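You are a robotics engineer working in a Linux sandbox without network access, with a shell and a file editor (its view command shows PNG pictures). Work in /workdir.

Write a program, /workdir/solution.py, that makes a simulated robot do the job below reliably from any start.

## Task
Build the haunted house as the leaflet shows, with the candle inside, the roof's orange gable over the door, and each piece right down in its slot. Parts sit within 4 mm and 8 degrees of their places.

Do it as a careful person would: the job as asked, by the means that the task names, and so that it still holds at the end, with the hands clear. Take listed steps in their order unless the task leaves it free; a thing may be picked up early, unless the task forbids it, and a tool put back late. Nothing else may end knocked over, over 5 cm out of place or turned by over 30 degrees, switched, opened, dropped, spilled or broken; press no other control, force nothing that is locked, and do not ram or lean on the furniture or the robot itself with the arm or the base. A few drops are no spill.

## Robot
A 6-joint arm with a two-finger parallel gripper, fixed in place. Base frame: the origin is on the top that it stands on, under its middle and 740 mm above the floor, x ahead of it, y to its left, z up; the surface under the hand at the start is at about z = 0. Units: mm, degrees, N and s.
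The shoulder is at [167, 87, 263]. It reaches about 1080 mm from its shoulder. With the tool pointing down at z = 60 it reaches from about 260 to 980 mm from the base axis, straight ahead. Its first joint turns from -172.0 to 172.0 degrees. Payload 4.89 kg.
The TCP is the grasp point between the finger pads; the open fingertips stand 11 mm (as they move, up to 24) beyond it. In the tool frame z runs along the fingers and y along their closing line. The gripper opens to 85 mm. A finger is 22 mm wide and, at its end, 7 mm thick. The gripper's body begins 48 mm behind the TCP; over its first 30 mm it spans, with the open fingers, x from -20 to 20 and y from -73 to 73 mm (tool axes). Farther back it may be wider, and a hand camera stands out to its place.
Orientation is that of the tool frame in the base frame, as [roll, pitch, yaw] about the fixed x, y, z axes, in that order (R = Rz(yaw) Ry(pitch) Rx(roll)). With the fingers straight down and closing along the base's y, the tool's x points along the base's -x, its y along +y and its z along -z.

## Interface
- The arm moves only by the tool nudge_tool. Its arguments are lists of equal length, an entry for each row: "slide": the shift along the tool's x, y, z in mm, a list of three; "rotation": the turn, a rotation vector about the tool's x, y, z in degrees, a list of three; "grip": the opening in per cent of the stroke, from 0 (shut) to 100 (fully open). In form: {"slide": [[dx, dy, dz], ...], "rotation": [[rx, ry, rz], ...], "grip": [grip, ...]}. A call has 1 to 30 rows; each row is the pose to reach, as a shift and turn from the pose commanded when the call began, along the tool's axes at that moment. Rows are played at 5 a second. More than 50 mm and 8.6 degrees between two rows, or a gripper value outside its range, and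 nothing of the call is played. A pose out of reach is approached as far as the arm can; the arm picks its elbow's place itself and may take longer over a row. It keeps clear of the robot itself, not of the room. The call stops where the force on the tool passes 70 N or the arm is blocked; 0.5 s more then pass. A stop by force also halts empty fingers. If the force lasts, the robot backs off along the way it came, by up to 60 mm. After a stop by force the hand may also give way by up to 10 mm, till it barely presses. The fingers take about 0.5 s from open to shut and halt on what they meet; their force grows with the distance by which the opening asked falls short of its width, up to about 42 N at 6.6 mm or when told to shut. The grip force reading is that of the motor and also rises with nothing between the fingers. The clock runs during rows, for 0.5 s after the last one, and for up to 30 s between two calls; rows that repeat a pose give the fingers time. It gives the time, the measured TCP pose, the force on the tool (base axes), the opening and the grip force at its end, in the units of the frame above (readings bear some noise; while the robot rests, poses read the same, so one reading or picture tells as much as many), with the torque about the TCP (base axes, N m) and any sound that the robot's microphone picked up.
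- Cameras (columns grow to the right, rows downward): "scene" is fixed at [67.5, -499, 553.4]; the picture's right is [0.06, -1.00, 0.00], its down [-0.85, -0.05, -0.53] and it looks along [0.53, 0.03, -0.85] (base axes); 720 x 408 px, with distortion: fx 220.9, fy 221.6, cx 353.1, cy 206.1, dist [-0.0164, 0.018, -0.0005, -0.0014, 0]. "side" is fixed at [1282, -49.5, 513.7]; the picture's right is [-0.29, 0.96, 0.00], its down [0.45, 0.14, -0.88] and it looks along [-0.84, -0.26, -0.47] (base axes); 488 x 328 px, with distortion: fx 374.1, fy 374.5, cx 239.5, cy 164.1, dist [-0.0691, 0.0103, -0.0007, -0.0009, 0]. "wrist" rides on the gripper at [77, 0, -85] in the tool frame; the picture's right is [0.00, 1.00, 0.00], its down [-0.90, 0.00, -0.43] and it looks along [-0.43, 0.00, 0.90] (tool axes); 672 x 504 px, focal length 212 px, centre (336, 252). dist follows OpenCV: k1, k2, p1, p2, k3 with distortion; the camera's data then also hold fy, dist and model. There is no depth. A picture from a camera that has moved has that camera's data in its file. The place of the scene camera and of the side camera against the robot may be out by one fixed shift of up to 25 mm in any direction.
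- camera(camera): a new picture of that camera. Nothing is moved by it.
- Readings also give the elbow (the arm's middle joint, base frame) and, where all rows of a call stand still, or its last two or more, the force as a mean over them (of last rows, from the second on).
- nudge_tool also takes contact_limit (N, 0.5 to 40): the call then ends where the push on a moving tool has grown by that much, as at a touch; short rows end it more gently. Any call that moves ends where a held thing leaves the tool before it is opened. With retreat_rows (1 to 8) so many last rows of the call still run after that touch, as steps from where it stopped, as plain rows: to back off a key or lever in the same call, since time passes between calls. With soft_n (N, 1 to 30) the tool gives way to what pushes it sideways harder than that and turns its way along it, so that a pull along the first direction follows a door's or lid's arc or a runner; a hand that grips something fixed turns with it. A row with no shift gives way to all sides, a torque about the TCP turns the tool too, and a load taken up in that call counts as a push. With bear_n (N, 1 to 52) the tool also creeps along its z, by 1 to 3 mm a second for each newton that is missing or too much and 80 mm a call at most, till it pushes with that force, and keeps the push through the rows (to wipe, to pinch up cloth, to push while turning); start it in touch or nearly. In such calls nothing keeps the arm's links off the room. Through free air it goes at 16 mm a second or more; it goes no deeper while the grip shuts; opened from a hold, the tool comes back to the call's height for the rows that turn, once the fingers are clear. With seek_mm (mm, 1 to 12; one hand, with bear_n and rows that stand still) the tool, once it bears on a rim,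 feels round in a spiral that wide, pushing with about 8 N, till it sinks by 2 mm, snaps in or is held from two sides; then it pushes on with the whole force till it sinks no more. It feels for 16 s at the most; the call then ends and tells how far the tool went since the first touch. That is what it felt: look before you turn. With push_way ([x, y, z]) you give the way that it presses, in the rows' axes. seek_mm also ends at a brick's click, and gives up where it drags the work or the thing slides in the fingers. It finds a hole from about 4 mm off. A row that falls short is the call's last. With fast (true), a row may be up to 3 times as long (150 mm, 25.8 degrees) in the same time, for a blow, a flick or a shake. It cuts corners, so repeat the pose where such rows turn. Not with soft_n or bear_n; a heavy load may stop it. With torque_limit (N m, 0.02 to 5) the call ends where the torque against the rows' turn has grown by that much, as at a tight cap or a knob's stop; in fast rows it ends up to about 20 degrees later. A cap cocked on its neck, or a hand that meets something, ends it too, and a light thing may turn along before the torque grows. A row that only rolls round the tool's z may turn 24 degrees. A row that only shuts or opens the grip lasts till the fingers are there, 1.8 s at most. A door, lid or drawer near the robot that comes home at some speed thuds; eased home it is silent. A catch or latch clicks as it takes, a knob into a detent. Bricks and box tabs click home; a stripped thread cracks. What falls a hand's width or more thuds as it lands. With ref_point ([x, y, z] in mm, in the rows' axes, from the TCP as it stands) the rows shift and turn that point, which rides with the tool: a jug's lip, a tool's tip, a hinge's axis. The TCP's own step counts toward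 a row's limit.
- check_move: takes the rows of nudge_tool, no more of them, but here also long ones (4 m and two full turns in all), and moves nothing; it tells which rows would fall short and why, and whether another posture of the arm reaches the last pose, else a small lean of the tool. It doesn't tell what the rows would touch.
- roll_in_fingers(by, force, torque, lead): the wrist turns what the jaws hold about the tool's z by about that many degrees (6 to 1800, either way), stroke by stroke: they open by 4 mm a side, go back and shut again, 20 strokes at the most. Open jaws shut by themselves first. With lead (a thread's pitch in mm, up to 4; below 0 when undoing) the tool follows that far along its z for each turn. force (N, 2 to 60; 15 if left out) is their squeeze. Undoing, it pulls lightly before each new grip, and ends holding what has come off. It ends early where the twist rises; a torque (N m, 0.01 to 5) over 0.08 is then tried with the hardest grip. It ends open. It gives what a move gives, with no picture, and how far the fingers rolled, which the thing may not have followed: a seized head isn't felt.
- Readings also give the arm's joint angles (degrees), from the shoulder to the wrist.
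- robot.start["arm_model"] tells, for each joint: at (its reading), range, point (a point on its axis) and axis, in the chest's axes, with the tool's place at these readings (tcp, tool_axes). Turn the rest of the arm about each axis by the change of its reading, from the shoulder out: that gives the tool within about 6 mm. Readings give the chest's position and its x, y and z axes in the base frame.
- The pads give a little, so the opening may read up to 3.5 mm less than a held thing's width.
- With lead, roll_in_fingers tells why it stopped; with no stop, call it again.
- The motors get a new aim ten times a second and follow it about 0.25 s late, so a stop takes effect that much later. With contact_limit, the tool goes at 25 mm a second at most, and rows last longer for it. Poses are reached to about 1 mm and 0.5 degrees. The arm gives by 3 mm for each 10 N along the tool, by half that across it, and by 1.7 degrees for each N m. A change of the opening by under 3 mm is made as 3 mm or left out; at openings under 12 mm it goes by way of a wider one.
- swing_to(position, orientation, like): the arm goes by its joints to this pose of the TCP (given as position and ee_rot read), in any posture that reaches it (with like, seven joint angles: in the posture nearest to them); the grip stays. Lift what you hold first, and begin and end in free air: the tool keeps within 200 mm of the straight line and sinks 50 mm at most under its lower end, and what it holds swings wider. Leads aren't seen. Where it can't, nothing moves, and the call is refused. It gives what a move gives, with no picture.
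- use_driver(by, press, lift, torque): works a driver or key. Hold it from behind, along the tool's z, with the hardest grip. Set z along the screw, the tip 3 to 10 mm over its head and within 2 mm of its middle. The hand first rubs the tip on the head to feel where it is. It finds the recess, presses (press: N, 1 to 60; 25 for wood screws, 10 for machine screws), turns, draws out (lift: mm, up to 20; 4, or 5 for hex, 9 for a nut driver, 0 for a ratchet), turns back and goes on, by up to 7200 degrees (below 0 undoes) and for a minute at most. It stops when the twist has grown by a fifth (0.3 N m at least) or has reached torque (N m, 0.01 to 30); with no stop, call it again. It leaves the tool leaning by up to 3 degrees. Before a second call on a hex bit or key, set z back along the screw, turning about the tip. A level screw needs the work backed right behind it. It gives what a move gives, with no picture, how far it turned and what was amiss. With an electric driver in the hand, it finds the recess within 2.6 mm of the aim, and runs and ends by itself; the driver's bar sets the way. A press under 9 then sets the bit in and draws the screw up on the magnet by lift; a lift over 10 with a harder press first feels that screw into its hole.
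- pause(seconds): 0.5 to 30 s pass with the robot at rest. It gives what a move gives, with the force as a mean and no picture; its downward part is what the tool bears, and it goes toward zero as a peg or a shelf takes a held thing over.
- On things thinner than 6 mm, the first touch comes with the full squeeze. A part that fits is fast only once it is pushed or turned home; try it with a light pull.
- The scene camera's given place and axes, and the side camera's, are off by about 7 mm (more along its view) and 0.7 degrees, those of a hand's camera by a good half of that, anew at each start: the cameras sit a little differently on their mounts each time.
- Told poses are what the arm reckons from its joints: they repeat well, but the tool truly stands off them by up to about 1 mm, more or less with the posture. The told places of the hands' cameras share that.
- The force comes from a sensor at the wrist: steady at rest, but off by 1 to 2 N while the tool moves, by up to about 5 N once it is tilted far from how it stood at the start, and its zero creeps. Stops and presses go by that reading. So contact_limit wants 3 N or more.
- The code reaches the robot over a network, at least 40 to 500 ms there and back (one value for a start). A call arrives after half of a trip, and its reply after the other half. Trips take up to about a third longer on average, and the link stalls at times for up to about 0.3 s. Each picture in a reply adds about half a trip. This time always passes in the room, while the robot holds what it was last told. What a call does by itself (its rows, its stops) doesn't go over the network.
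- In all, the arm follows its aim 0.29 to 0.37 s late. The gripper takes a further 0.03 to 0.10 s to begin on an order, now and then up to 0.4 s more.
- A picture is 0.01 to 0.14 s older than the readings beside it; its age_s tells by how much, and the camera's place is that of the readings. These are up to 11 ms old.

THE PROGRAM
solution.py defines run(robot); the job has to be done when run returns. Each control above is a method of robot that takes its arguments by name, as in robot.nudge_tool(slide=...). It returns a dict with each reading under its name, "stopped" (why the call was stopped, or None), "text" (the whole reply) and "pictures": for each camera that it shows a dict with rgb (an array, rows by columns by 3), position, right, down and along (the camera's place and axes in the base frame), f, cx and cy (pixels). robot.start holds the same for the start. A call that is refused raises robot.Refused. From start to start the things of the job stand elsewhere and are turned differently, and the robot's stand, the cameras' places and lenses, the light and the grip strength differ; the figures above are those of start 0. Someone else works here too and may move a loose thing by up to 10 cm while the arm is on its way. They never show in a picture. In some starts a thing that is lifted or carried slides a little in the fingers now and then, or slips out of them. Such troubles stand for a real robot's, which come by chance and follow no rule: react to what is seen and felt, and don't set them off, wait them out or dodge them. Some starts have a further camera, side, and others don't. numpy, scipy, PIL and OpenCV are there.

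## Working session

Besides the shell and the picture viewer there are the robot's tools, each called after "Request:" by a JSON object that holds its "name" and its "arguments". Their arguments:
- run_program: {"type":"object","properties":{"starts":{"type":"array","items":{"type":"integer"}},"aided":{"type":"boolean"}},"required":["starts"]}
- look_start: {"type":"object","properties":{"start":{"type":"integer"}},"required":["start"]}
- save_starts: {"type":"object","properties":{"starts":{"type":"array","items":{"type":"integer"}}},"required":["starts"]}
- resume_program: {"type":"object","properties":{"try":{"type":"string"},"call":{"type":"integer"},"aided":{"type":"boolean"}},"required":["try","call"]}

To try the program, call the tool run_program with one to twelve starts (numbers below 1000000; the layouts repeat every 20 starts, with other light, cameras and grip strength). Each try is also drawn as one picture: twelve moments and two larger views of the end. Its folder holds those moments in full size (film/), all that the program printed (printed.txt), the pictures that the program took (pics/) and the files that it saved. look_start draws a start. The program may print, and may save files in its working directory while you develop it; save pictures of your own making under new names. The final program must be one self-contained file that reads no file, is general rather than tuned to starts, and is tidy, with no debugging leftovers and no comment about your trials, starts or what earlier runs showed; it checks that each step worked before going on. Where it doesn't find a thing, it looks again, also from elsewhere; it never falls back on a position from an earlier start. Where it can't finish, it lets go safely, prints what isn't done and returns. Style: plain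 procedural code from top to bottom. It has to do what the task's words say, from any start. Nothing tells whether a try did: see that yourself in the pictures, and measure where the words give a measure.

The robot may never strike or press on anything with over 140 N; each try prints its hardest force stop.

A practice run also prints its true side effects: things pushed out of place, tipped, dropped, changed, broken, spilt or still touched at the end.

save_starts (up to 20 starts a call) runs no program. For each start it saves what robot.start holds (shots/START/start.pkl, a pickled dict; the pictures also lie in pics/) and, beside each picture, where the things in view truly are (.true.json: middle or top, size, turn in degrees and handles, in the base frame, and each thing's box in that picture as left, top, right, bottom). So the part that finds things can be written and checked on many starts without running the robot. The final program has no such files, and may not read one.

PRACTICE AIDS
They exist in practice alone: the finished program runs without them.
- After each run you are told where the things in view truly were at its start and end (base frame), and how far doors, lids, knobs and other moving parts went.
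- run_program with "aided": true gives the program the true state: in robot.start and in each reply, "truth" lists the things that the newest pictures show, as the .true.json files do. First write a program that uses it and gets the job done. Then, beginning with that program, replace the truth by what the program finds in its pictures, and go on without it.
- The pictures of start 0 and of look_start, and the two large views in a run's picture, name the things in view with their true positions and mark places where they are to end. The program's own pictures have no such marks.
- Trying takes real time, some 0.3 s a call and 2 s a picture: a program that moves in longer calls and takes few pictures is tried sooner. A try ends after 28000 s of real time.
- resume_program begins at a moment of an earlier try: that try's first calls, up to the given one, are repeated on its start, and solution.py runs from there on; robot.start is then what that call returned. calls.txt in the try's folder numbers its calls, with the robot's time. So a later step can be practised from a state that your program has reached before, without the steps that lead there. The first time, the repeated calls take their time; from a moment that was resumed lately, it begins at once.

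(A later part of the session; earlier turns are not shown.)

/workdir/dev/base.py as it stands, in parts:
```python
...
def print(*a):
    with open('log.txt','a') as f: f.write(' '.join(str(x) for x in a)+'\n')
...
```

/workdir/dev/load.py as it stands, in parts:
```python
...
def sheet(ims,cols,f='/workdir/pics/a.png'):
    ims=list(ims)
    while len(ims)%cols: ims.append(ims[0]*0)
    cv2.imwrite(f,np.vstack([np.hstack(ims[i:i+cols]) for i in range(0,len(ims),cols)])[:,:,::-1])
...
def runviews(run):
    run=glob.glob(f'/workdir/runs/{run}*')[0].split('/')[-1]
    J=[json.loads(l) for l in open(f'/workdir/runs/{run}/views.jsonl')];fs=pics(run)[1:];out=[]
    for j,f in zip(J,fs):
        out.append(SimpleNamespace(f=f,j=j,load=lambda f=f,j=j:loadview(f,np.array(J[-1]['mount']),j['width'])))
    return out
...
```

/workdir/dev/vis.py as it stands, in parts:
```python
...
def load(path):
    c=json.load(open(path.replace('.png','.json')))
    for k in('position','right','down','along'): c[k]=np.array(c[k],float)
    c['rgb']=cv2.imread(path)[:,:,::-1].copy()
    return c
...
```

```bash
cd /workdir && cat src/e_find.py
```

```text
# ---------------------------------------------------------------- finding things

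def take_view(cell):
    picture = cell.robot.camera(camera="wrist")
    cell.truth = picture.get("truth", [])  #dev
    logview(cell, picture)  #dev
    picture = picture["pictures"]["wrist"]
    gripper = placed(hand(round(cell.width)), camera_pose(picture) @ inv(cell.camera))
    return make_view(picture, cell.mount, gripper)


def viewpoint(cell, target, azimuth, slope, distance):
    """The tool pose from which the camera looks down at the target, past the fingers."""
    aim = shift(*target) @ turn(z=azimuth) @ turn(y=slope) @ shift(z=distance)
    return aim @ FLIP @ turn(y=18) @ shift(*-cell.camera[:3, 3])


def look_from(cell, candidates, count):
    """Takes pictures from the first few candidates that are free, within reach and well apart."""
    views, used = [], []
    for azimuth, pose in candidates:
        if len(views) == count:
            break
        if any(abs((azimuth - other + 180) % 360 - 180) < 55 for other in used):
            continue
        if not within_range(cell, pose) or room(cell, pose, 85) < 30:
            continue
        if not reachable(cell, [at_height(pose, max(pose[2, 3], cell.tool[2, 3])), pose]):
            continue
        travel(cell, pose, 85)
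        views.append(take_view(cell))
        used.append(azimuth)
    if not views:
        raise Setback("there is no place to look from")
    return views


def look_over(cell, target, count=2, distance=330):
    """Pictures of a stretch of the table."""
    front = heading(cell.plinth.pose) - 90
    return look_from(cell, [(front + side, viewpoint(cell, target, front + side, 25, distance + extra))
                            for extra in (0, 70) for side in (0, 75, -75, 135, -135, 180)], count)


def look_at(cell, item, pose, count=2):
    """Close pictures of a thing, from the sides that show most of it."""
    target, rated = moved(pose, item.middle), []
    blank = SimpleNamespace(focal=1.0, centre=np.full(2, 100.0), size=np.full(2, 200))
    for side, slope, distance in product(range(0, 360, 30), (40, 22), (235, 310)):
        azimuth = heading(cell.board.pose) + side
        tool = viewpoint(cell, target, azimuth, slope, distance)
        blank.pose, blank.focal = tool @ cell.camera, 40.0
        seen = len(seen_edges(item, pose, blank, surroundings(cell, item))[0])
        facing = abs((blank.pose[:3, 3] - target) @ pose[:3, 1]) / distance
        effort = abs(unwound(cell, tool)[6] - unwound(cell, cell.tool)[6])
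        rated.append((seen * (0.5 + facing) / distance / (1 + effort / 400), azimuth, tool))
    rated.sort(key=lambda entry: -entry[0])
    return look_from(cell, [entry[1:] for entry in rated], count)


def spots_around(cell, centre, reach, step=3.0):
    """A grid of points round a centre, each on whatever lies there: table, board or plinth."""
    line = np.arange(-reach, reach + 1, step)
    spots = np.array([[centre[0] + x, centre[1] + y, 0.0] for x, y in product(line, line)])
    for item, top in ((cell.board, BOARD_TOP), (cell.plinth, PLINTH_TOP)):
        if item.pose is not None:
            spots[distance_to(item, spots + [0, 0, top - 1]) < 0, 2] = top
    return spots


def grounded(piece, attitude):
    """The piece in this attitude, resting on the table with its middle over the origin."""
    x, y, _ = moved(attitude, piece.middle)
    return shift(-x, -y, -moved(attitude, piece.corners)[:, 2].min()) @ attitude


def stances(piece, rests, step):
    return [turn(z=z) @ grounded(piece, rest) for rest in rests for z in range(0, 360, step)]


def usual_stances(piece):
    """The ways in which a loose piece may rest on a level surface, leaving out those that look alike."""
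    rests = piece.rests[:{"roof": 1, "chimney": 4, "candle": 2}.get(piece.name, 1)]
    return stances(piece, rests, 4 if piece.name == "roof" else 6 if piece.flat else 12)


def find_plinth(cell):
    """Finds the plinth from above, and on it measures how the camera sits on the hand."""
    plinth = cell.plinth
    go(cell, [at_height(cell.tool, max(cell.tool[2, 3], 340))])
    for x, y in ((540, -130), (520, 200), (420, -400), (720, -100), (350, 400)):
        pose = shift(x, y, 340) @ turn(z=180) @ FLIP @ turn(y=10)
        if not reachable(cell, [pose]):
            continue
        travel(cell, pose, 85)
        views = [take_view(cell)]
        found = search(plinth, [turn(z=z) for z in range(0, 360, 3)], spots_around(cell, (x, y), 560, 4),
                       views, [], SLIDING)
        log("plinth search", [round(float(f), 2) for f, _ in found[:3]])  #dev
        if not found or found[0][0] < 0.4:
            continue
        plinth.pose = cell.board.pose = cell.leaflet.pose = found[0][1]
        follow(cell)
        cell.rest = plinth.pose @ shift(0, -30, 300) @ turn(z=-90) @ FLIP
        for aside, side, slope, distance in ((40, 90, 30, 310), (60, 0, 5, 230), (0, 0, 42, 290), (-60, 0, 15, 250),
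                                             (-30, -90, 32, 330)):
            target, azimuth = moved(plinth.pose, np.array([aside, 0, PLINTH_TOP])), heading(plinth.pose) - 90 + side
            views += look_from(cell, [(azimuth, viewpoint(cell, target, azimuth + veer, slope, distance + extra))
                                      for extra in (0, 50) for veer in (0, -25, 25, -50, 50)], 1)
        cell.mount, fit = calibrate(plinth, views)
        log("calib", len(views), cell.mount[:3, 3].round(1), rotation_vector(cell.mount).round(2), round(fit, 2), versus(cell, plinth))  #dev
        if fit > 0.6:
            return views
        for item in cell.things:
            item.pose = None
        cell.mount = np.eye(4)
    raise Setback("the plinth was not found")


def find_board(cell, views):
    """Measures the board by its rim and its holders; the plinth stands in its middle."""
    board = cell.board
    board.pose = cell.plinth.pose
    for target in ((-290, -60, 20), (250, 40, 20)):
        views = views + look_over(cell, moved(board.pose, np.array(target)))
    board.pose, fit = refine(board, board.pose, views, surroundings(cell, board), SLIDING, (10, 6, 3, 2, 1.5))
    log("board", round(fit, 2), show(inv(cell.plinth.pose) @ board.pose))  #dev
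    if fit < 0.4:
        raise Setback("the board was not found")
    cell.leaflet.pose = board.pose
    follow(cell)
    return views


def follow(cell):
    """Pieces that sit in a holder or a seat go where its bearer has been seen to go."""
    for piece in cell.pieces:
        if piece.on is not None and piece.on[0].pose is not None:
            piece.pose = piece.on[0].pose @ piece.on[1]


def update(cell, item, views):
    """Measures a bearer anew where the pictures show enough of it; tells whether they do."""
    others = surroundings(cell, item) + ([placed(cell.held, cell.measured @ cell.hold)] if cell.held else [])
    if sum(len(seen_edges(item, item.pose, view, [view.gripper, *others])[0]) for view in views) < 80:
        return True
    pose, fit = max((refine(item, item.pose, views, others, SLIDING, reaches)
                     for reaches in ((2, 1.5, 1.5), (9, 5, 3, 2, 1.5))), key=lambda result: result[1])
    log("   update", item.name, round(fit, 2), show(inv(item.pose) @ pose), versus(cell, placed(item, pose)))  #dev
    if fit > 0.5:
        item.pose = pose
        follow(cell)
    return fit > 0.5


def gable_to_front(cell, pose):
    """Looks at an end of the roof; returns its pose, turned round if need be so that its front is orange."""
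    target = moved(pose, np.array([0, 0, 58.0]))
    ways = [heading(pose) + end + veer for veer in (0, 25, -25, 45, -45) for end in (-90, 90)]
    ways.sort(key=lambda way: abs((way - heading(cell.board.pose) + 270) % 360 - 180) > 100)
    view, = look_from(cell, [(way, viewpoint(cell, target, way, slope, 270)) for slope in (45, 33) for way in ways], 1)
    side = np.sign((view.pose[:3, 3] - target) @ pose[:3, 1])
    points = moved(pose, np.array([[x, 58 * side, z] for x in (-6, 0, 6) for z in (56, 61)]))
    red, green, blue = np.median(sample(view.rgb, project(view, points)[None])[0], axis=0) + 5
    log("   gable", side, red, green, blue)  #dev
    orange = red > 1.45 * green and red > 2 * blue
    return pose if orange == (side < 0) else pose @ turn(z=180)


def confirm(cell, piece, pose):
    """Looks closely at where a piece should be; keeps its pose and returns True if it is there."""
    piece.pose = pose
    views = look_at(cell, piece, pose)
    if piece.on is not None and piece.on[0] is not cell.board:
        update(cell, piece.on[0], views)
    others = surroundings(cell, piece)
    pose, fit = refine(piece, piece.pose, views, others, ROCKING)
    if fit < 0.55:
        nearby = spots_around(cell, moved(pose, piece.middle), 21)
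        found = search(piece, usual_stances(piece), nearby, views, others, ROCKING) if piece.on is None else []
        if found and found[0][0] > fit:
            pose, fit = refine(piece, found[0][1], views, others, ROCKING)
    paint = painted_share(piece, pose, views, others)
    log("  confirm", piece.name, "fit %.2f paint %.2f" % (fit, paint), show(inv(piece.pose) @ pose), versus(cell, placed(piece, pose)))  #dev
    if fit < 0.36 or (piece.on is None and (fit < 0.45 or paint < 0.2)):
        piece.pose, piece.on, piece.lost_at = None, None, moved(pose, piece.middle)
        return False
    if piece.name == "roof":
        pose = gable_to_front(cell, pose)
    if piece.on is not None:
        distance, angle = min(apart(piece, pose, piece.pose @ twin) for twin in piece.alike) \
            if piece.name != "candle" else (apart(piece, pose, piece.pose)[0], slant(pose))
        if distance < 2.8 and angle < 6:
            if piece.on[0] is cell.board:
                piece.pose = refine(piece, piece.pose, views, others, np.array([3, 3, 0, 0, 0, 0]))[0]
            return True
    piece.pose, piece.on = pose, None
    return True


def find(cell, piece):
    """Makes sure where a piece is: where it was, else near there, else anywhere on the table."""
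    if piece.pose is not None and confirm(cell, piece, piece.pose):
        return
    places = [moved(cell.board.pose, np.array([x, y, 20.0])) for x, y in ((-290, -90), (250, 40), (0, -60), (-290, 90))]
    for place in ([] if piece.lost_at is None else [piece.lost_at * [1, 1, 0]]) + places:
        views = look_over(cell, place)
        found = search(piece, usual_stances(piece), spots_around(cell, place, 240), views, surroundings(cell), ROCKING)
        log("  search", piece.name, [round(float(f), 2) for f, _ in found[:4]])  #dev
        for fit, pose in found[:2]:
            if fit > 0.3 and confirm(cell, piece, pose):
                return
    raise Setback(f"the {piece.name} was not found")


def survey(cell, views):
    """A first guess at the loose pieces, so that the hand keeps clear of them."""
    spots = spots_around(cell, cell.board.pose[:2, 3], 560)
    for piece in cell.pieces:
        if piece.on is None:
            found = search(piece, usual_stances(piece), spots, views[-6:], surroundings(cell), ROCKING)
            log("survey", piece.name, [round(float(f), 2) for f, _ in found[:4]], versus(cell, placed(piece, found[0][1])) if found else "")  #dev
            if found and found[0][0] > 0.3:
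                piece.pose = found[0][1]
```

```bash
cd /workdir && cat src/f_build.py src/z_dev.py build.py dev/load.py
```

```text
# ---------------------------------------------------------------- planning a move

SPREAD = 13         # how much wider than a piece the fingers open
STANDOFF = 75       # how far along its axis the hand comes in and draws back


def free_spot(cell, piece):
    """The place on the table in front of the board that is farthest from other things."""
    spots = [cell.board.pose @ shift(x, -230) for x in (-20, -120, -220, 60)]
    return max(spots, key=lambda spot: min(150, *(distance_to(item, spot[None, :3, 3] + [0, 0, 20])[0]
                                                  for item in surroundings(cell, piece, cell.board, cell.plinth))))


def places_for(cell, piece):
    """Where a piece can be set down: in its seat, in an empty holder, or on the table."""
    others = surroundings(cell, piece, cell.board)
    slots = [(piece.base, piece.seat @ twin, 60 * piece.flat * i) for i, twin in enumerate(piece.alike)]
    slots += [(cell.board, holder @ twin, 150) for holder in piece.holders for twin in piece.alike
              if all(clearance(placed(piece, cell.board.pose @ shift(z=z) @ holder), others, 4) >= 4 for z in (0, 40))]
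    places = [SimpleNamespace(on=(bearer, seat), pose=bearer.pose @ seat, cost=cost) for bearer, seat, cost in slots]
    rests = [rest for rest in piece.rests if piece.name != "chimney" or slant(rest) > 1]
    spot = free_spot(cell, piece)
    return places + [SimpleNamespace(on=None, pose=spot @ stance, cost=220) for stance in stances(piece, rests, 45)]


def awkwardness(cell, pose, grip):
    """A cost for leaning the hand, for a sloping jaw line and for winding the wrist."""
    tool = pose @ grip.pose
    if not within_range(cell, tool):
        return np.inf
    lean = 180 - slant(tool)
    return grip.cost / 2 + lean + lean ** 2 / 80 + 60 * abs(tool[2, 1]) + 0.15 * abs(posture(cell, tool).last)


def way_out(cell, piece, tool):
    """The direction that frees a piece: straight up or, from under something, back along the hand."""
    back = -tool[:3, 2]
    for way in (np.array([0, 0, 1.0]), back, back * [1, 1, 0.25] / norm(back * [1, 1, 0.25])):
        if piece.on is not None or all(clearance(placed(piece, shift(*way * length) @ piece.pose),
                                                 surroundings(cell, piece), 3) > -2 for length in (10, 25, 45, 70)):
            return way
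    return None


def grip_room(cell, piece, pose, grip):
    """The least gap round the hand as it comes in, shuts on a piece at this pose, and lifts it."""
    tool, others = shift(z=grip.sink) @ pose @ grip.pose, surroundings(cell, piece)
    shut, wide = hand(round(grip.width)), hand(round(min(grip.width + SPREAD, 85)))
    way = way_out(cell, piece, tool) if pose is piece.pose else np.array([0, 0, 1.0])
    if way is None:
        return 0.0
    least = arm_room(cell, tool) / 2
    hands = [placed(shut, shift(*way * rise) @ tool) for rise in (0, 20, 50)]
    hands += [placed(wide, shift(z=rise) @ tool @ shift(z=-back))
              for back, rise in ((0, 0), (10, 0), (25, 0), (45, 0), (STANDOFF, 0), (STANDOFF, 40))]
    for body in hands:
        if least > 0:
            least = min(least, clearance(body, others, 8))
    for back in (0, 15, 35):
        if least > 0:
            body = placed(wide, shift(z=500) @ grip.pose @ shift(z=-back))
            least = min(least, clearance(body, [placed(piece, shift(z=500))], 8) + 2)
    return least


def hindrance(cell, piece, pose, grip):
    """A cost for a tight fit round the hand; infinite if it has no room or the arm cannot get there."""
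    gap, tool = grip_room(cell, piece, pose, grip), pose @ grip.pose
    back = tool @ shift(z=-STANDOFF)
    if gap < 1.2 or not reachable(cell, [at_height(back, max(250, back[2, 3])), back, shift(z=-4) @ tool,
                                         shift(z=60) @ tool]):
        return np.inf
    return 15 * max(5.5 - gap, 0) ** 2


def cheapest_moves(costs, places, goals):
    """The cheapest chain of (place, grip, next place) from the last place to one of the first `goals`."""
    value = np.array([0 if i < goals else np.inf for i in range(len(places))])
    extra = np.array([place.cost for place in places])
    for _ in range(4):
        onward = costs + (value + extra)[:, None]
        value = np.minimum(value, (costs + onward.min(axis=0)).min(axis=1))
    onward, here, moves = costs + (value + extra)[:, None], len(places) - 1, []
    while here >= goals and np.isfinite(value[here]):
        grip = (costs[here] + onward.min(axis=0)).argmin()
        moves.append((here, grip, onward[:, grip].argmin()))
        here = moves[-1][2]
    return moves


def next_move(cell, piece):
    """The grip to take, and where to set the piece down, on the best way to its seat."""
    places = places_for(cell, piece) + [SimpleNamespace(on=piece.on, pose=piece.pose, cost=1000)]
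    costs = np.array([[awkwardness(cell, place.pose, grip) for grip in piece.grips] for place in places])
    np.add.at(costs[-1], piece.failed, 80)
    tested = set()
    while moves := cheapest_moves(costs, places, len(piece.alike)):
        untested = [(place, grip) for start, grip, end in moves for place in (start, end) if (place, grip) not in tested]
        if not untested:
            log("  plan", piece.name, "tested", len(tested), [(int(a), int(g), int(b), "seat" if b < len(piece.alike) else "holder" if places[b].on else "table", "w%d" % piece.grips[g].width, "lean %.0f %.0f" % tuple(180 - slant(places[i].pose @ piece.grips[g].pose) for i in (a, b)), "room %.1f %.1f" % tuple(grip_room(cell, piece, places[i].pose, piece.grips[g]) for i in (a, b))) for a, g, b in moves])  #dev
            return moves[0][1], places[moves[0][2]]
        place, grip = untested[0]
        tested.add((place, grip))
        costs[place, grip] += hindrance(cell, piece, places[place].pose, piece.grips[grip])
    raise Setback(f"no grip reaches the {piece.name}")


# ---------------------------------------------------------------- handling the pieces

def held_edges(cell, view):
    """Points on the held piece's edges just where this picture shows them, in the tool's frame."""
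    pose = view.gripper.pose @ cell.hold
    points, pixels, normals = seen_edges(cell.held, pose, view, [view.gripper])
    offsets, strength = nearest_edges(view, pixels, normals, 5)
    local = moved(inv(view.pose) @ pose, points)
    local[:, :2] += normals * offsets[:, None] * local[:, 2:] / view.focal
    return moved(inv(view.gripper.pose) @ view.pose, local)[strength > 0], normals[strength > 0]


def slide_in_fingers(view, points, normals):
    """The shift and turn between the pads that bring these edges onto the picture; downward is likeliest."""
    tool = view.gripper.pose
    shifts = np.array([[x, 0.0, z] for x in range(-30, 31) for z in range(-10, 41)])
    fall = np.maximum(-shifts @ tool[2, :3], 0)
    doubt = 0.003 * fall + 0.015 * norm(shifts + np.outer(fall, tool[2, :3]), axis=1)
    # A flat piece held by its faces shows few edges across its rim, so these count as much as all others.
    crosswise = abs(normals[:, 1]) > 0.7
    weights = 0.5 / np.where(crosswise, crosswise.sum(), (~crosswise).sum())
    layers = direction_layers(*normals.T)
    results = []
    for angle in range(-30, 31, 2):
        local = moved(inv(view.pose) @ tool, moved(turn(y=angle), points) + shifts[:, None])
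        scores = edge_maps(view)[(layers, *nearest_pixels(view, *local.transpose(2, 0, 1)))] @ weights
        scores = scores - doubt - 0.008 * abs(angle)
        results.append((scores.max(), shift(*shifts[scores.argmax()]) @ turn(y=angle)))
    return max(results, key=lambda result: result[0])[1]


def measure_hold(cell, view):
    """Corrects where the held piece is taken to be in the hand."""
    tool, piece = view.gripper.pose, cell.held
    if cell.landmarks is not None and len(cell.landmarks[0]) > 5:
        slide = slide_in_fingers(view, *cell.landmarks)
        log("  slide", show(slide))  #dev
        if apart(piece, cell.hold, slide @ cell.hold)[0] > 2.2:
            cell.hold = slide @ cell.hold
    if not piece.flat or cell.width > 2 * THICK:
        pose, fit = max((refine(piece, tool @ turn(y=angle) @ cell.hold, [view], [], PINCHED, (6, 4, 2, 1.5), tool)
                         for angle in (0, -6, 6)), key=lambda result: result[1])
        log("  hold %.2f" % fit, show(inv(tool) @ pose @ inv(cell.hold)))  #dev
        if fit > 0.45:
            cell.hold = inv(tool) @ pose
    cell.landmarks = held_edges(cell, view)


def pick_up(cell, piece, grip):
    tool = piece.pose @ grip.pose
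    way = way_out(cell, piece, tool)
    travel(cell, tool @ shift(z=-STANDOFF), grip.width + SPREAD)
    if piece.on is None:
        pose, fit = refine(piece, piece.pose, [take_view(cell)], surroundings(cell, piece), np.array([3, 3, 0, 0, 0, 0]))
        log("  hover", piece.name, round(fit, 2), show(inv(piece.pose) @ pose))  #dev
        if fit < 0.3 or apart(piece, pose, piece.pose)[0] > 3:
            raise Setback(f"the {piece.name} is no longer where it was")
    if not play(cell, path(cell, [tool], 5), touch=6) and norm((inv(tool) @ cell.measured)[:3, 3]) > 2:
        log("  met", brief(cell.reply), "off", show(inv(tool) @ cell.measured))  #dev
        raise Setback(f"the fingers met something near the {piece.name}")
    set_fingers(cell, 0)
    log("  shut", brief(cell.reply), "off", show(inv(tool) @ cell.measured))  #dev
    if abs(cell.width - grip.width) > 2.5:
        raise Setback(f"the fingers did not get the {piece.name}")
    miss = inv(cell.measured) @ tool
    cell.held, cell.hold = piece, shift(miss[0, 3], 0, miss[2, 3]) @ turn(y=rotation_vector(miss)[1]) @ inv(grip.pose)
    cell.landmarks, piece.on = None, None
    measure_hold(cell, take_view(cell))
    log("  gripped", inhand(cell))  #dev
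    fake_slide(cell, piece)  #dev
    go(cell, [shift(*way * (16 if way[2] == 1 else 70)) @ cell.tool], 5)


def lower(cell, tool, push):
    """Goes down by feel to a little below this pose; returns how far above it the tool has stayed."""
    play(cell, path(cell, [shift(z=-5 - push / 3) @ tool], 3), touch=push)
    log("  gap %.1f" % (cell.measured[2, 3] - tool[2, 3]), show(inv(tool) @ cell.measured), brief(cell.reply))  #dev
    return cell.measured[2, 3] - tool[2, 3]


def find_slot(cell, pose):
    """Tries the held piece at this pose and at points all round it, till it sinks home."""
    rings = [(0, 0)] + [(radius, angle + 45 * odd) for radius in (1.8, 3.4) for odd in (0, 1) for angle in range(0, 360, 90)]
    for radius, angle in rings:
        tool = shift(*moved(turn(z=heading(pose) + angle), np.array([radius, 0, 0]))) @ pose @ inv(cell.hold)
        go(cell, [at_height(tool, cell.tool[2, 3])], 10)
        if lower(cell, tool, 5) < 1.5 or lower(cell, tool, 14) < 4:
            return True
        go(cell, [shift(z=6) @ cell.tool], 10)
    return False


def let_go(cell, piece, on):
    piece.pose, piece.on, cell.held = cell.measured @ cell.hold, on, None
    follow(cell)
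    set_fingers(cell, cell.width + SPREAD)
    go(cell, [cell.tool @ shift(z=-STANDOFF)], 15)


def put_down(cell, piece, place):
    """Carries the held piece to a place, lowers it by feel, and lets go once it is right down."""
    rise = next(z for z in range(25, 400, 5)
                if clearance(placed(piece, shift(z=z) @ place.pose), surroundings(cell), 12) >= 12) + 15
    inject(cell, piece, shift(z=rise) @ place.pose @ inv(cell.hold))  #dev
    travel(cell, shift(z=rise) @ place.pose @ inv(cell.hold))
    for _ in range(2):
        view = take_view(cell)
        log("  over seat", inhand(cell))  #dev
        measure_hold(cell, view)
        log("  measured", inhand(cell))  #dev
        if place.on is not None:
            if not update(cell, place.on[0], [view]):
                log("  bearer not confirmed")  #dev
            place.pose = place.on[0].pose @ place.on[1]
        go(cell, [shift(z=rise - 20) @ place.pose @ inv(cell.hold)], 10)
        if find_slot(cell, place.pose) if place.on else lower(cell, place.pose @ inv(cell.hold), 4) < 8:
            return let_go(cell, piece, place.on)
        go(cell, [shift(z=rise) @ place.pose @ inv(cell.hold)], 10)
    raise Setback(f"the {piece.name} would not go down into its place")


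def set_aside(cell, piece):
    """Sets the held piece down on the table, in a steady stance if the grip allows one."""
    grip = SimpleNamespace(width=cell.width, pose=inv(cell.hold), cost=0, sink=4)
    places = [place for place in places_for(cell, piece) if place.on is None or place.on[0] is cell.board]
    places.sort(key=lambda place: place.cost + awkwardness(cell, place.pose, grip))
    for place in places:
        if within_range(cell, place.pose @ grip.pose) and hindrance(cell, piece, place.pose, grip) < np.inf:
            try:
                return put_down(cell, piece, place)
            except Setback:
                if cell.held is None:
                    raise
                break
    pose = free_spot(cell, piece) @ grounded(piece, turn(z=-heading(cell.board.pose)) @ cell.tool @ cell.hold)
    travel(cell, shift(z=40) @ pose @ inv(cell.hold))
    lower(cell, pose @ inv(cell.hold), 4)
    let_go(cell, piece, None)


def recover(cell):
    """After a setback: sets down what is still held, opens the fingers and draws the hand back."""
    if cell.held is not None:
        return set_aside(cell, cell.held)
    set_fingers(cell, max(cell.width + SPREAD, cell.opening))
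    if room(cell, cell.tool, cell.width) < 15:
        play(cell, path(cell, [cell.tool @ shift(z=-STANDOFF)], 15))


def fit_piece(cell, piece):
    """Brings one piece into its seat and sees it there; returns whether that came about."""
    for _ in range(12):
        try:
            find(cell, piece)
            if piece.on is not None and piece.on[0] is piece.base:
                return True
            grip, place = next_move(cell, piece)
            piece.failed.append(grip)
            pick_up(cell, piece, piece.grips[grip])
            piece.failed.clear()
            put_down(cell, piece, place)
        except Setback as setback:
            print(f"Setback: {setback}.")
            log("SETBACK", setback)  #dev
            recover(cell)
            if "slipped" in str(setback) and dropped(cell, piece): return False  #dev
            if "not found" in str(setback) or "no grip" in str(setback): return False  #dev
    return False


def run(robot):
    plinth = make_plinth()
    tool = tool_pose(robot.start)
    cell = SimpleNamespace(robot=robot, arm=measure_arm(robot.start), tool=tool, measured=tool, rest=tool,
                           opening=85, width=85, held=None, hold=None, landmarks=None, mount=np.eye(4),
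                           camera=inv(tool) @ camera_pose(robot.start["pictures"]["wrist"]),
                           plinth=plinth, board=make_board(), leaflet=make_leaflet(), pieces=make_pieces(plinth))
    cell.things = [cell.board, cell.leaflet, plinth, *cell.pieces]
    for piece in cell.pieces:
        piece.on, piece.lost_at, piece.failed = (cell.board, piece.holders[0]) if piece.flat else None, None, []
    survey(cell, find_board(cell, find_plinth(cell)))
    for piece in cell.pieces:
        log(piece.name.upper())  #dev
        if not fit_piece(cell, piece):
            print(f"Not done: the {piece.name}.")
            if DROPS: piece.on = None; continue  #dev
            return
    travel(cell, cell.rest)
    take_view(cell); final(cell)  #dev
    print("The house is built.")


def log(*a):
    with open('log.txt', 'a') as f: f.write(' '.join(str(x) for x in a) + '\n')
def brief(r): return 'F=%s w=%.1f g=%.0f%s' % (r['wrist_force'], r['gripper_width'], r['grip_force'], ' STOP' if r['stopped'] else '')
def show(T): return '(%.1f %.1f %.1f | %.1f %.1f %.1f)' % (*T[:3, 3], *rotation_vector(T))
NAMES = {'plinth': 'house plinth', 'board': 'house board', 'candle': 'flameless candle', 'roof': 'house roof', 'bat': 'wooden bat', 'trunk': 'tree trunk', 'crown': 'tree crown', 'ghost': 'wooden ghost',
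         'left wall': 'side wall', 'right wall': 'side wall', 'left fence': 'picket fence', 'right fence': 'picket fence'}
def centre_of(item, pose): return moved(pose, np.array([0, 0, 26.0]) if item.name == 'candle' else item.middle)
def true_of(cell, item, pose):
    T = [t for t in cell.truth if t['name'] == NAMES.get(item.name, item.name)]
    return min(T, key=lambda t: norm(np.array(t['centre']) - centre_of(item, pose))) if T else None
def versus(cell, item):
    t = true_of(cell, item, item.pose)
    if t is None: return 'no truth'
    return 'err %s yaw %.1f tilt %.0f/%s' % ((centre_of(item, item.pose) - t['centre']).round(1), (heading(item.pose) - t['yaw'] + 180) % 360 - 180, slant(item.pose), t['tilt'])
def inhand(cell):
    p = cell.measured @ cell.hold; t = true_of(cell, cell.held, p)
    if t is None: return 'no truth'
    d = cell.measured[:3, :3].T @ (np.array(t['centre']) - centre_of(cell.held, p))
    return '%s d=%s tilt %.0f/%s w=%.1f' % ('SLID' if norm(d) > 2 or abs(t['tilt'] - slant(p)) > 2.5 else 'ok', d.round(1), slant(p), t['tilt'], cell.width)
SLIDES = []
def fake_slide(cell, piece):
    if piece.name not in SLIDES: return
    SLIDES.remove(piece.name); held, cell.held = cell.held, None; d = np.random.default_rng().uniform(4, 11)
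    set_fingers(cell, cell.width + 13); go(cell, [shift(z=d) @ cell.tool], 5); set_fingers(cell, 0); cell.held = held; log('  FAKE slide %.1f' % d)
def logview(cell, reply):
    import json
    cell.count = getattr(cell, 'count', 0) + 1
    with open('views.jsonl', 'a') as f:
        f.write(json.dumps(dict(n=cell.count, width=cell.width, mount=cell.mount.tolist(), tool=cell.measured.tolist(), held=cell.held.name if cell.held else None, hold=cell.hold.tolist() if cell.held else None,
                                poses={i.name: i.pose.tolist() for i in cell.things if i.pose is not None}, truth=cell.truth)) + '\n')
def dropped(cell, piece):
    r = cell.robot.pause(seconds=1)
    log('DROPPED', piece.name, 'from K', moved(inv(cell.plinth.pose), piece.lost_at).round())
    if ONLYLOOK:
        log('DATA', piece.name, cell.count, *piece.lost_at.round()); look_over(cell, piece.lost_at * [1, 1, 0], 3); return True
DROPS = []; ONLYLOOK = False
def inject(cell, piece, goal):
    if piece.name not in DROPS: return
    DROPS.remove(piece.name); DROPS.append('-')
    stops = route(cell, goal, cell.width)
    if stops is None: return
    poses = path(cell, stops[:2]); k = np.random.default_rng().integers(1, len(poses) + 1)
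    play(cell, poses[:k])
    cell.held = None; piece.pose, piece.lost_at, piece.on = None, moved(cell.measured @ cell.hold, piece.middle), None
    set_fingers(cell, cell.width + 13)
    raise Setback(f'the {piece.name} slipped out of the fingers (practice)')
def final(cell):
    for p in cell.pieces: log('FINAL', p.name, versus(cell, p))
import sys,glob,re
dev='dev' in sys.argv
s=''.join(open(f).read() for f in sorted(glob.glob('/workdir/src/[a-y]_*.py')))
if dev: s+=open('/workdir/src/z_dev.py').read()+'ALL=[p.name for p in make_pieces(None)]\n'+''.join(a+'\n' for a in sys.argv[2:])
else: s=''.join(l for l in s.splitlines(True) if '#dev' not in l)
open('/workdir/solution.py','w').write(s);compile(s,'solution','exec');print(len(s.splitlines()),'lines')
import sys,glob,json,re,time,os
for f in sorted(glob.glob('/workdir/src/*.py')): exec(compile(open(f).read(),f,'exec'))
CAM=np.eye(4);CAM[:3,0]=0,1,0;CAM[:3,2]=-np.sin(np.radians(25.5)),0,np.cos(np.radians(25.5));CAM[:3,1]=np.cross(CAM[:3,2],CAM[:3,0]);CAM[:3,3]=77,0,-85
def loadview(f,mount=np.eye(4),w=85):
    c=json.load(open(f.replace('.png','.json')));c['rgb']=cv2.imread(f)[:,:,::-1].copy()
    v=make_view(c,mount,placed(hand(round(w)),camera_pose(c)@inv(CAM)));v.raw=c['rgb'];v.name=f[-13:-10];return v
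def overlay(item,pose,v,size=440,others=(),zoom=1.15,col=(0,255,255),im=None):
    P,uv,n=seen_edges(item,pose,v,others)
    c=project(v,moved(pose,item.corners)).clip(-50,700);m=(c.min(0)+c.max(0))/2;s=size/(np.ptp(c,axis=0).max()*zoom+4)
    M=np.array([[-s,0,size/2+s*m[0]],[0,-s,size/2+s*m[1]]]);im=cv2.warpAffine(v.raw,M,(size,size),flags=cv2.INTER_CUBIC)
    im=np.clip(255*(im/230.)**0.7,0,255).astype('uint8');t=n[:,::-1]*[1,-1]*min(.7,4/s)
    for a,b in zip(uv-t,uv+t): cv2.line(im,tuple(((M@[*a,1])*16).astype(int)),tuple(((M@[*b,1])*16).astype(int)),col,1,cv2.LINE_AA,4)
    cv2.putText(im,v.name,(3,14),0,.5,(255,0,0));return im
def sheet(ims,cols,f='/workdir/pics/a.png'):
    ims=list(ims)
    while len(ims)%cols: ims.append(ims[0]*0)
    cv2.imwrite(f,np.vstack([np.hstack(ims[i:i+cols]) for i in range(0,len(ims),cols)])[:,:,::-1])
def pics(run): return sorted(glob.glob(f'/workdir/runs/{run}/pics/*wrist.png'))
def runviews(run):
    run=glob.glob(f'/workdir/runs/{run}*')[0].split('/')[-1]
    J=[json.loads(l) for l in open(f'/workdir/runs/{run}/views.jsonl')];fs=pics(run)[1:];out=[]
    for j,f in zip(J,fs):
        out.append(SimpleNamespace(f=f,j=j,load=lambda f=f,j=j:loadview(f,np.array(J[-1]['mount']),j['width'])))
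    return out
def newcell():
    pl=make_plinth();c=SimpleNamespace(plinth=pl,board=make_board(),leaflet=make_leaflet(),pieces=make_pieces(pl),held=None)
    c.things=[c.board,c.leaflet,pl,*c.pieces];c.by={t.name:t for t in c.things};return c
def setposes(c,j):
    for t in c.things: t.pose=np.array(j['poses'][t.name]) if t.name in j['poses'] else None
    c.truth=j['truth']
```

```bash
cd /workdir && ls runs/021*; cat runs/021_start27/log.txt | cut -c1-200; echo; cat runs/021_start28/log.txt | cut -c1-220
```

```text
runs/021_start27:
calls.txt
film
film.png
log.txt
pics
printed.txt
solution.py
views.jsonl

runs/021_start28:
calls.txt
film
film.png
log.txt
pics
printed.txt
solution.py
views.jsonl
plinth search [0.5, 0.5, 0.5]
calib 6 [ 2.  -0.1 -5.3] [-0.27  0.04  0.34] 0.0 err [ 0.1  0.1 -0. ] yaw -0.2 tilt 0/0
plinth search [0.51, 0.51, 0.51]
calib 6 [ 2.4 -0.4 -5.2] [-0.32 -0.04  0.33] 0.0 err [-0.   0.2  0. ] yaw -0.1 tilt 0/0
plinth search [0.57, 0.57, 0.5]
calib 6 [ 3.9 -2.7 -4.3] [-0.64 -0.38  0.04] 0.54 err [-0.1  0.8 -0. ] yaw -0.0 tilt 0/0
plinth search [0.58, 0.58, 0.44]
calib 6 [ 1.9 -1.8 -4.7] [-0.52  0.01  0.15] 0.0 err [-0.1  0.6  0. ] yaw 0.0 tilt 0/0
plinth search [0.1, 0.1, 0.09]

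plinth search [0.73, 0.73, 0.73]
calib 6 [ 0.1 -3.1 -0.9] [-0.52 -0.14  0.44] 0.89 err [ 0.6 -1.1 -0. ] yaw -0.1 tilt 0/0
board 0.63 (-0.1 0.3 0.0 | 0.0 0.0 0.0)
survey candle [0.64, 0.64, 0.63, 0.63] err [ 0.4 -1.1 -0.7] yaw 98.1 tilt 1/0
survey roof [0.67, 0.67, 0.67, 0.67] err [-0.1 -0.9 -0.1] yaw 0.2 tilt 0/0
survey chimney [0.59, 0.58, 0.54, 0.53] err [ 0.8 -1.2 -0.2] yaw -90.3 tilt 1/0
CANDLE
  confirm candle fit 0.79 paint 0.82 (-0.5 1.1 -0.5 | 1.0 -0.1 1.2) err [ 0.6 -0.2 -1.2] yaw 99.3 tilt 1/0
  plan candle tested 2 [(20, 15, 1, 'seat', 'w36', 'lean 1 0', 'room 8.0 5.5')]
  hover candle 0.82 (0.2 0.1 -0.0 | -0.0 0.0 0.0)
  shut F=[-0.4, 0.3, 0.0] w=35.5 g=20 off (-0.1 0.3 -0.3 | 0.2 -0.1 0.2)
  hold 0.60 (-0.7 0.3 0.1 | 0.1 -1.5 -0.0)
  gripped SLID d=[ 1.7 -0.5 -1.3] tilt 2/0 w=35.5
SETBACK the candle slipped out of the fingers (practice)
DROPPED candle from K [-72.  -3.  90.]
DATA candle 14 563.0 -252.0 90.0
DOOR WALL
  confirm door wall fit 0.78 paint 0.65 (0.1 -0.2 -0.0 | 0.3 -0.0 0.2) err [ 0.5 -1.2 -0. ] yaw 0.1 tilt 0/0
  plan door wall tested 2 [(20, 0, 0, 'seat', 'w5', 'lean 0 0', 'room 8.0 8.0')]
  shut F=[-0.2, -0.1, 0.3] w=4.8 g=17 off (-0.1 -0.1 0.5 | -0.3 0.1 -0.1)
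  gripped ok d=[ 0.5 -0.   0. ] tilt 0/0 w=4.8
SETBACK the door wall slipped out of the fingers (practice)
DROPPED door wall from K [-40. -13. 185.]
DATA door wall 20 530.0 -242.0 185.0
WINDOW WALL
  confirm window wall fit 0.76 paint 0.61 (0.3 -1.0 -0.5 | 0.2 -0.1 0.3) err [ 0.3 -0.7 -0.5] yaw 0.2 tilt 0/0
  plan window wall tested 2 [(22, 0, 0, 'seat', 'w5', 'lean 0 0', 'room 8.0 8.0')]
  shut F=[-0.2, -0.2, 0.4] w=4.8 g=17 off (-0.1 -0.1 0.0 | -0.0 0.2 0.1)
  gripped ok d=[ 0.3 -0.2  0. ] tilt 0/0 w=4.8
   stopped F=[0.4, 0.0, -0.8] w=0.0 g=15 STOP stopped in row 5: the held thing left the tool; the commanded pose is now the measured one
SETBACK the window wall slipped out of the fingers
DROPPED window wall from K [-220.  104.  126.]
DATA window wall 26 711.0 -360.0 126.0
RIGHT WALL
  confirm right wall fit 0.31 paint 0.12 (0.9 0.6 2.9 | 1.3 -2.4 -0.1) err [1.4 0.6 2.9] yaw -0.2 tilt 3/4
  search right wall [0.1, 0.08, 0.07, 0.07]
  search right wall [0.14, 0.14, 0.13, 0.1]
  search right wall []
  search right wall [0.14, 0.12, 0.11, 0.0]
  search right wall [0.09, 0.06, 0.02, 0.0]
SETBACK the right wall was not found
LEFT WALL
  confirm left wall fit 0.79 paint 0.49 (0.3 -1.0 0.4 | -0.2 -0.0 0.1) err [ 0.4 -1.   0.4] yaw 0.1 tilt 0/0
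  plan left wall tested 2 [(30, 0, 0, 'seat', 'w5', 'lean 0 0', 'room 8.0 8.0')]
  shut F=[-0.2, 1.5, -0.3] w=4.8 g=18 off (-0.6 0.3 0.5 | 0.2 -0.1 0.0)
  gripped ok d=[ 0.4 -0.2 -0. ] tilt 0/0 w=4.8
SETBACK the left wall slipped out of the fingers (practice)
DROPPED left wall from K [-336.   47.  118.]
DATA left wall 44 826.0 -303.0 118.0
ROOF
  confirm roof fit 0.72 paint 0.70 (0.4 0.3 -0.2 | -0.0 -0.1 -0.3) err [-0.5 -1.2 -0.2] yaw -0.1 tilt 0/0
   gable -1.0 100.97737 50.509373 28.076233
  plan roof tested 2 [(41, 7, 0, 'seat', 'w18', 'lean 0 0', 'room 8.0 8.0')]
  hover roof 0.73 (-1.0 -0.0 0.0 | -0.0 0.0 0.0)
  met F=[0.1, 0.0, 0.0] w=30.8 g=0 STOP off (-0.7 0.2 -17.4 | -0.1 -0.2 0.1)
SETBACK the fingers met something near the roof
  confirm roof fit 0.24 paint 0.51 (12.3 -16.4 -0.4 | 0.5 0.3 -178.8) err [  0.6 -48.7  -0.7] yaw -179.9 tilt 0/0
  search roof [0.69, 0.67, 0.67, 0.67]
  confirm roof fit 0.77 paint 0.72 (-0.3 -0.3 0.4 | -0.1 0.4 0.1) err [ 0.1 -1.1 -0.3] yaw 0.1 tilt 0/0
   gable -1.0 53.474503 27.11953 14.63188
  plan roof tested 2 [(41, 9, 0, 'seat', 'w18', 'lean 10 10', 'room 7.6 7.6')]
  hover roof 0.75 (0.7 -0.2 0.0 | -0.0 0.0 0.0)
  shut F=[-0.6, -0.5, 0.5] w=18.0 g=20 off (0.1 -0.5 0.3 | 0.1 -0.2 0.1)
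  hold 0.83 (0.4 0.2 0.1 | 0.3 -0.1 -0.0)
  gripped ok d=[ 0.8 -0.4 -0.2] tilt 0/0 w=18.0
SETBACK the roof slipped out of the fingers (practice)
DROPPED roof from K [  1.  27. 171.]
DATA roof 60 490.0 -283.0 171.0
BAT
  confirm bat fit 0.65 paint 0.64 (0.2 0.5 -0.8 | 0.1 0.3 0.2) err [ 0.4 -1.6 -0.3] yaw 0.2 tilt 0/0
```

```bash
cd /workdir && ls runs/021_start27/pics | head -30; ls runs; ls dev; ls shots | head -50
```

```text
000_scene.json
000_scene.png
000_side.json
000_side.png
000_wrist.json
000_wrist.png
005_wrist.json
005_wrist.png
011_wrist.json
011_wrist.png
016_wrist.json
016_wrist.png
020_wrist.json
020_wrist.png
025_wrist.json
025_wrist.png
030_wrist.json
030_wrist.png
035_wrist.json
035_wrist.png
040_wrist.json
040_wrist.png
045_wrist.json
045_wrist.png
049_wrist.json
049_wrist.png
054_wrist.json
054_wrist.png
059_wrist.json
059_wrist.png
002_start13
003_start1
004_start1
005_start1
006_start1
007_start1
008_start4
009_start1
010_start1
010_start12
011_start0
011_start1
011_start12
011_start2
011_start3
011_start5
011_start6
011_start7
012_start0
012_start2
012_start3
013_start20
014_start20
015_start20
016_start20
016_start22
017_start22
017_start23
017_start25
018_start22
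018_start23
019_start22
020_start22
021_start27
021_start28
aided.py
base.py
cal1.py
f2.py
faces.py
grip_ov.py
load.py
mont.py
ov.py
src_v1
state.txt
t1.py
t2.py
t3.py
t4.py
t5.py
t6.py
t7.py
t8.py
t9.py
vis.py
x005.npy
xlib.py
0
1
10
11
12
13
14
15
16
17
18
19
2
3
4
5
6
7
8
9
```

```bash
cd /workdir && cat > /tmp/a.py <<'E'
exec(open('dev/load.py').read())
V=runviews('021_start27')
ims=[cv2.resize(cv2.imread(v.f)[:,:,::-1],(560,420)) for v in V[:6]]
sheet(ims,3)
for v in V[:6]:
    w=v.load(); print(w.weakest, w.raw.mean())
E
python /tmp/a.py
```

```text
4.7898846 96.41449357520786
4.5920153 102.00347123803225
4.2581344 87.16182248362308
4.200717 96.55981414556564
4.405281 111.59836191421013
4.630556 98.93855406746032
```

View /workdir/pics/a.png

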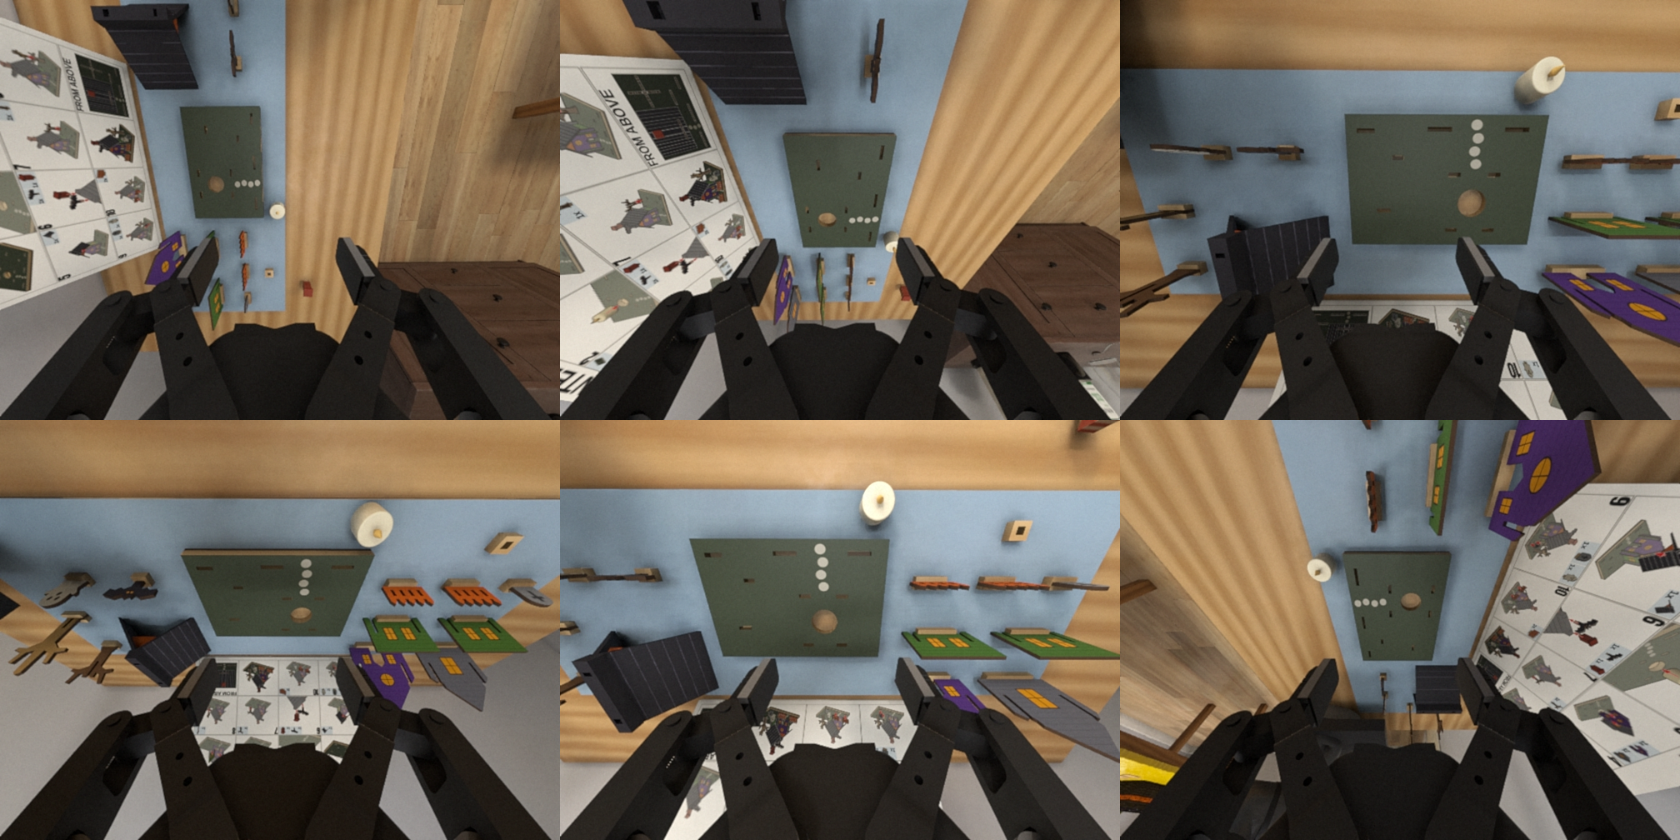

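```bash
cd /workdir && cat > /tmp/a.py <<'E'
exec(open('dev/load.py').read())
V=runviews('021_start28')
ims=[cv2.resize(cv2.imread(V[i].f)[::-1,::-1,::-1],(560,420)) for i in (14,20,23,25,26,27,44,45,60)]
sheet(ims,3)
for i in (20,25,26,44,60):
    for t in V[i].j['truth']:
        if t['name'] in('door wall','window wall','side wall','flameless candle','house roof'): print(i,t['name'],t['centre'],t['yaw'],t['tilt'])
E
python /tmp/a.py; grep -n "left the tool" -B6 runs/021_start28/calls.txt | cut -c1-250 | tail -12
```

```text
20 door wall [716.0, -267.0, 44.0] -36.0 120
20 window wall [850.0, -389.0, 80.0] 180.0 0
20 side wall [705.0, -306.0, 45.0] -180.0 4
20 side wall [850.0, -304.0, 45.0] 180.0 0
20 flameless candle [513.0, -229.0, 50.0] 178.0 0
20 house roof [255.0, -359.0, 52.0] 180.0 0
25 door wall [716.0, -267.0, 44.0] -36.0 120
25 window wall [850.0, -390.0, 80.0] 180.0 0
25 side wall [705.0, -306.0, 45.0] 180.0 4
25 side wall [850.0, -304.0, 45.0] 180.0 0
25 flameless candle [513.0, -229.0, 50.0] 178.0 0
25 house roof [255.0, -359.0, 52.0] 180.0 0
26 door wall [716.0, -267.0, 44.0] -37.0 120
26 window wall [850.0, -389.0, 80.0] -180.0 0
26 side wall [705.0, -306.0, 45.0] 180.0 4
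26 side wall [850.0, -304.0, 45.0] 180.0 0
26 flameless candle [513.0, -229.0, 50.0] 178.0 0
26 house roof [255.0, -359.0, 52.0] 180.0 0
44 door wall [716.0, -267.0, 44.0] -37.0 120
44 window wall [850.0, -396.0, 80.0] 180.0 6
44 side wall [705.0, -306.0, 45.0] 180.0 4
44 side wall [815.0, -334.0, 16.0] 177.0 102
44 flameless candle [513.0, -229.0, 50.0] 178.0 0
44 house roof [255.0, -359.0, 52.0] 180.0 0
60 door wall [716.0, -267.0, 44.0] -37.0 120
60 window wall [850.0, -396.0, 80.0] 180.0 6
60 side wall [705.0, -306.0, 45.0] 180.0 4
60 side wall [815.0, -334.0, 16.0] 177.0 102
60 flameless candle [467.0, -227.0, 50.0] -169.0 0
60 house roof [486.0, -283.0, 70.0] -179.0 0
```

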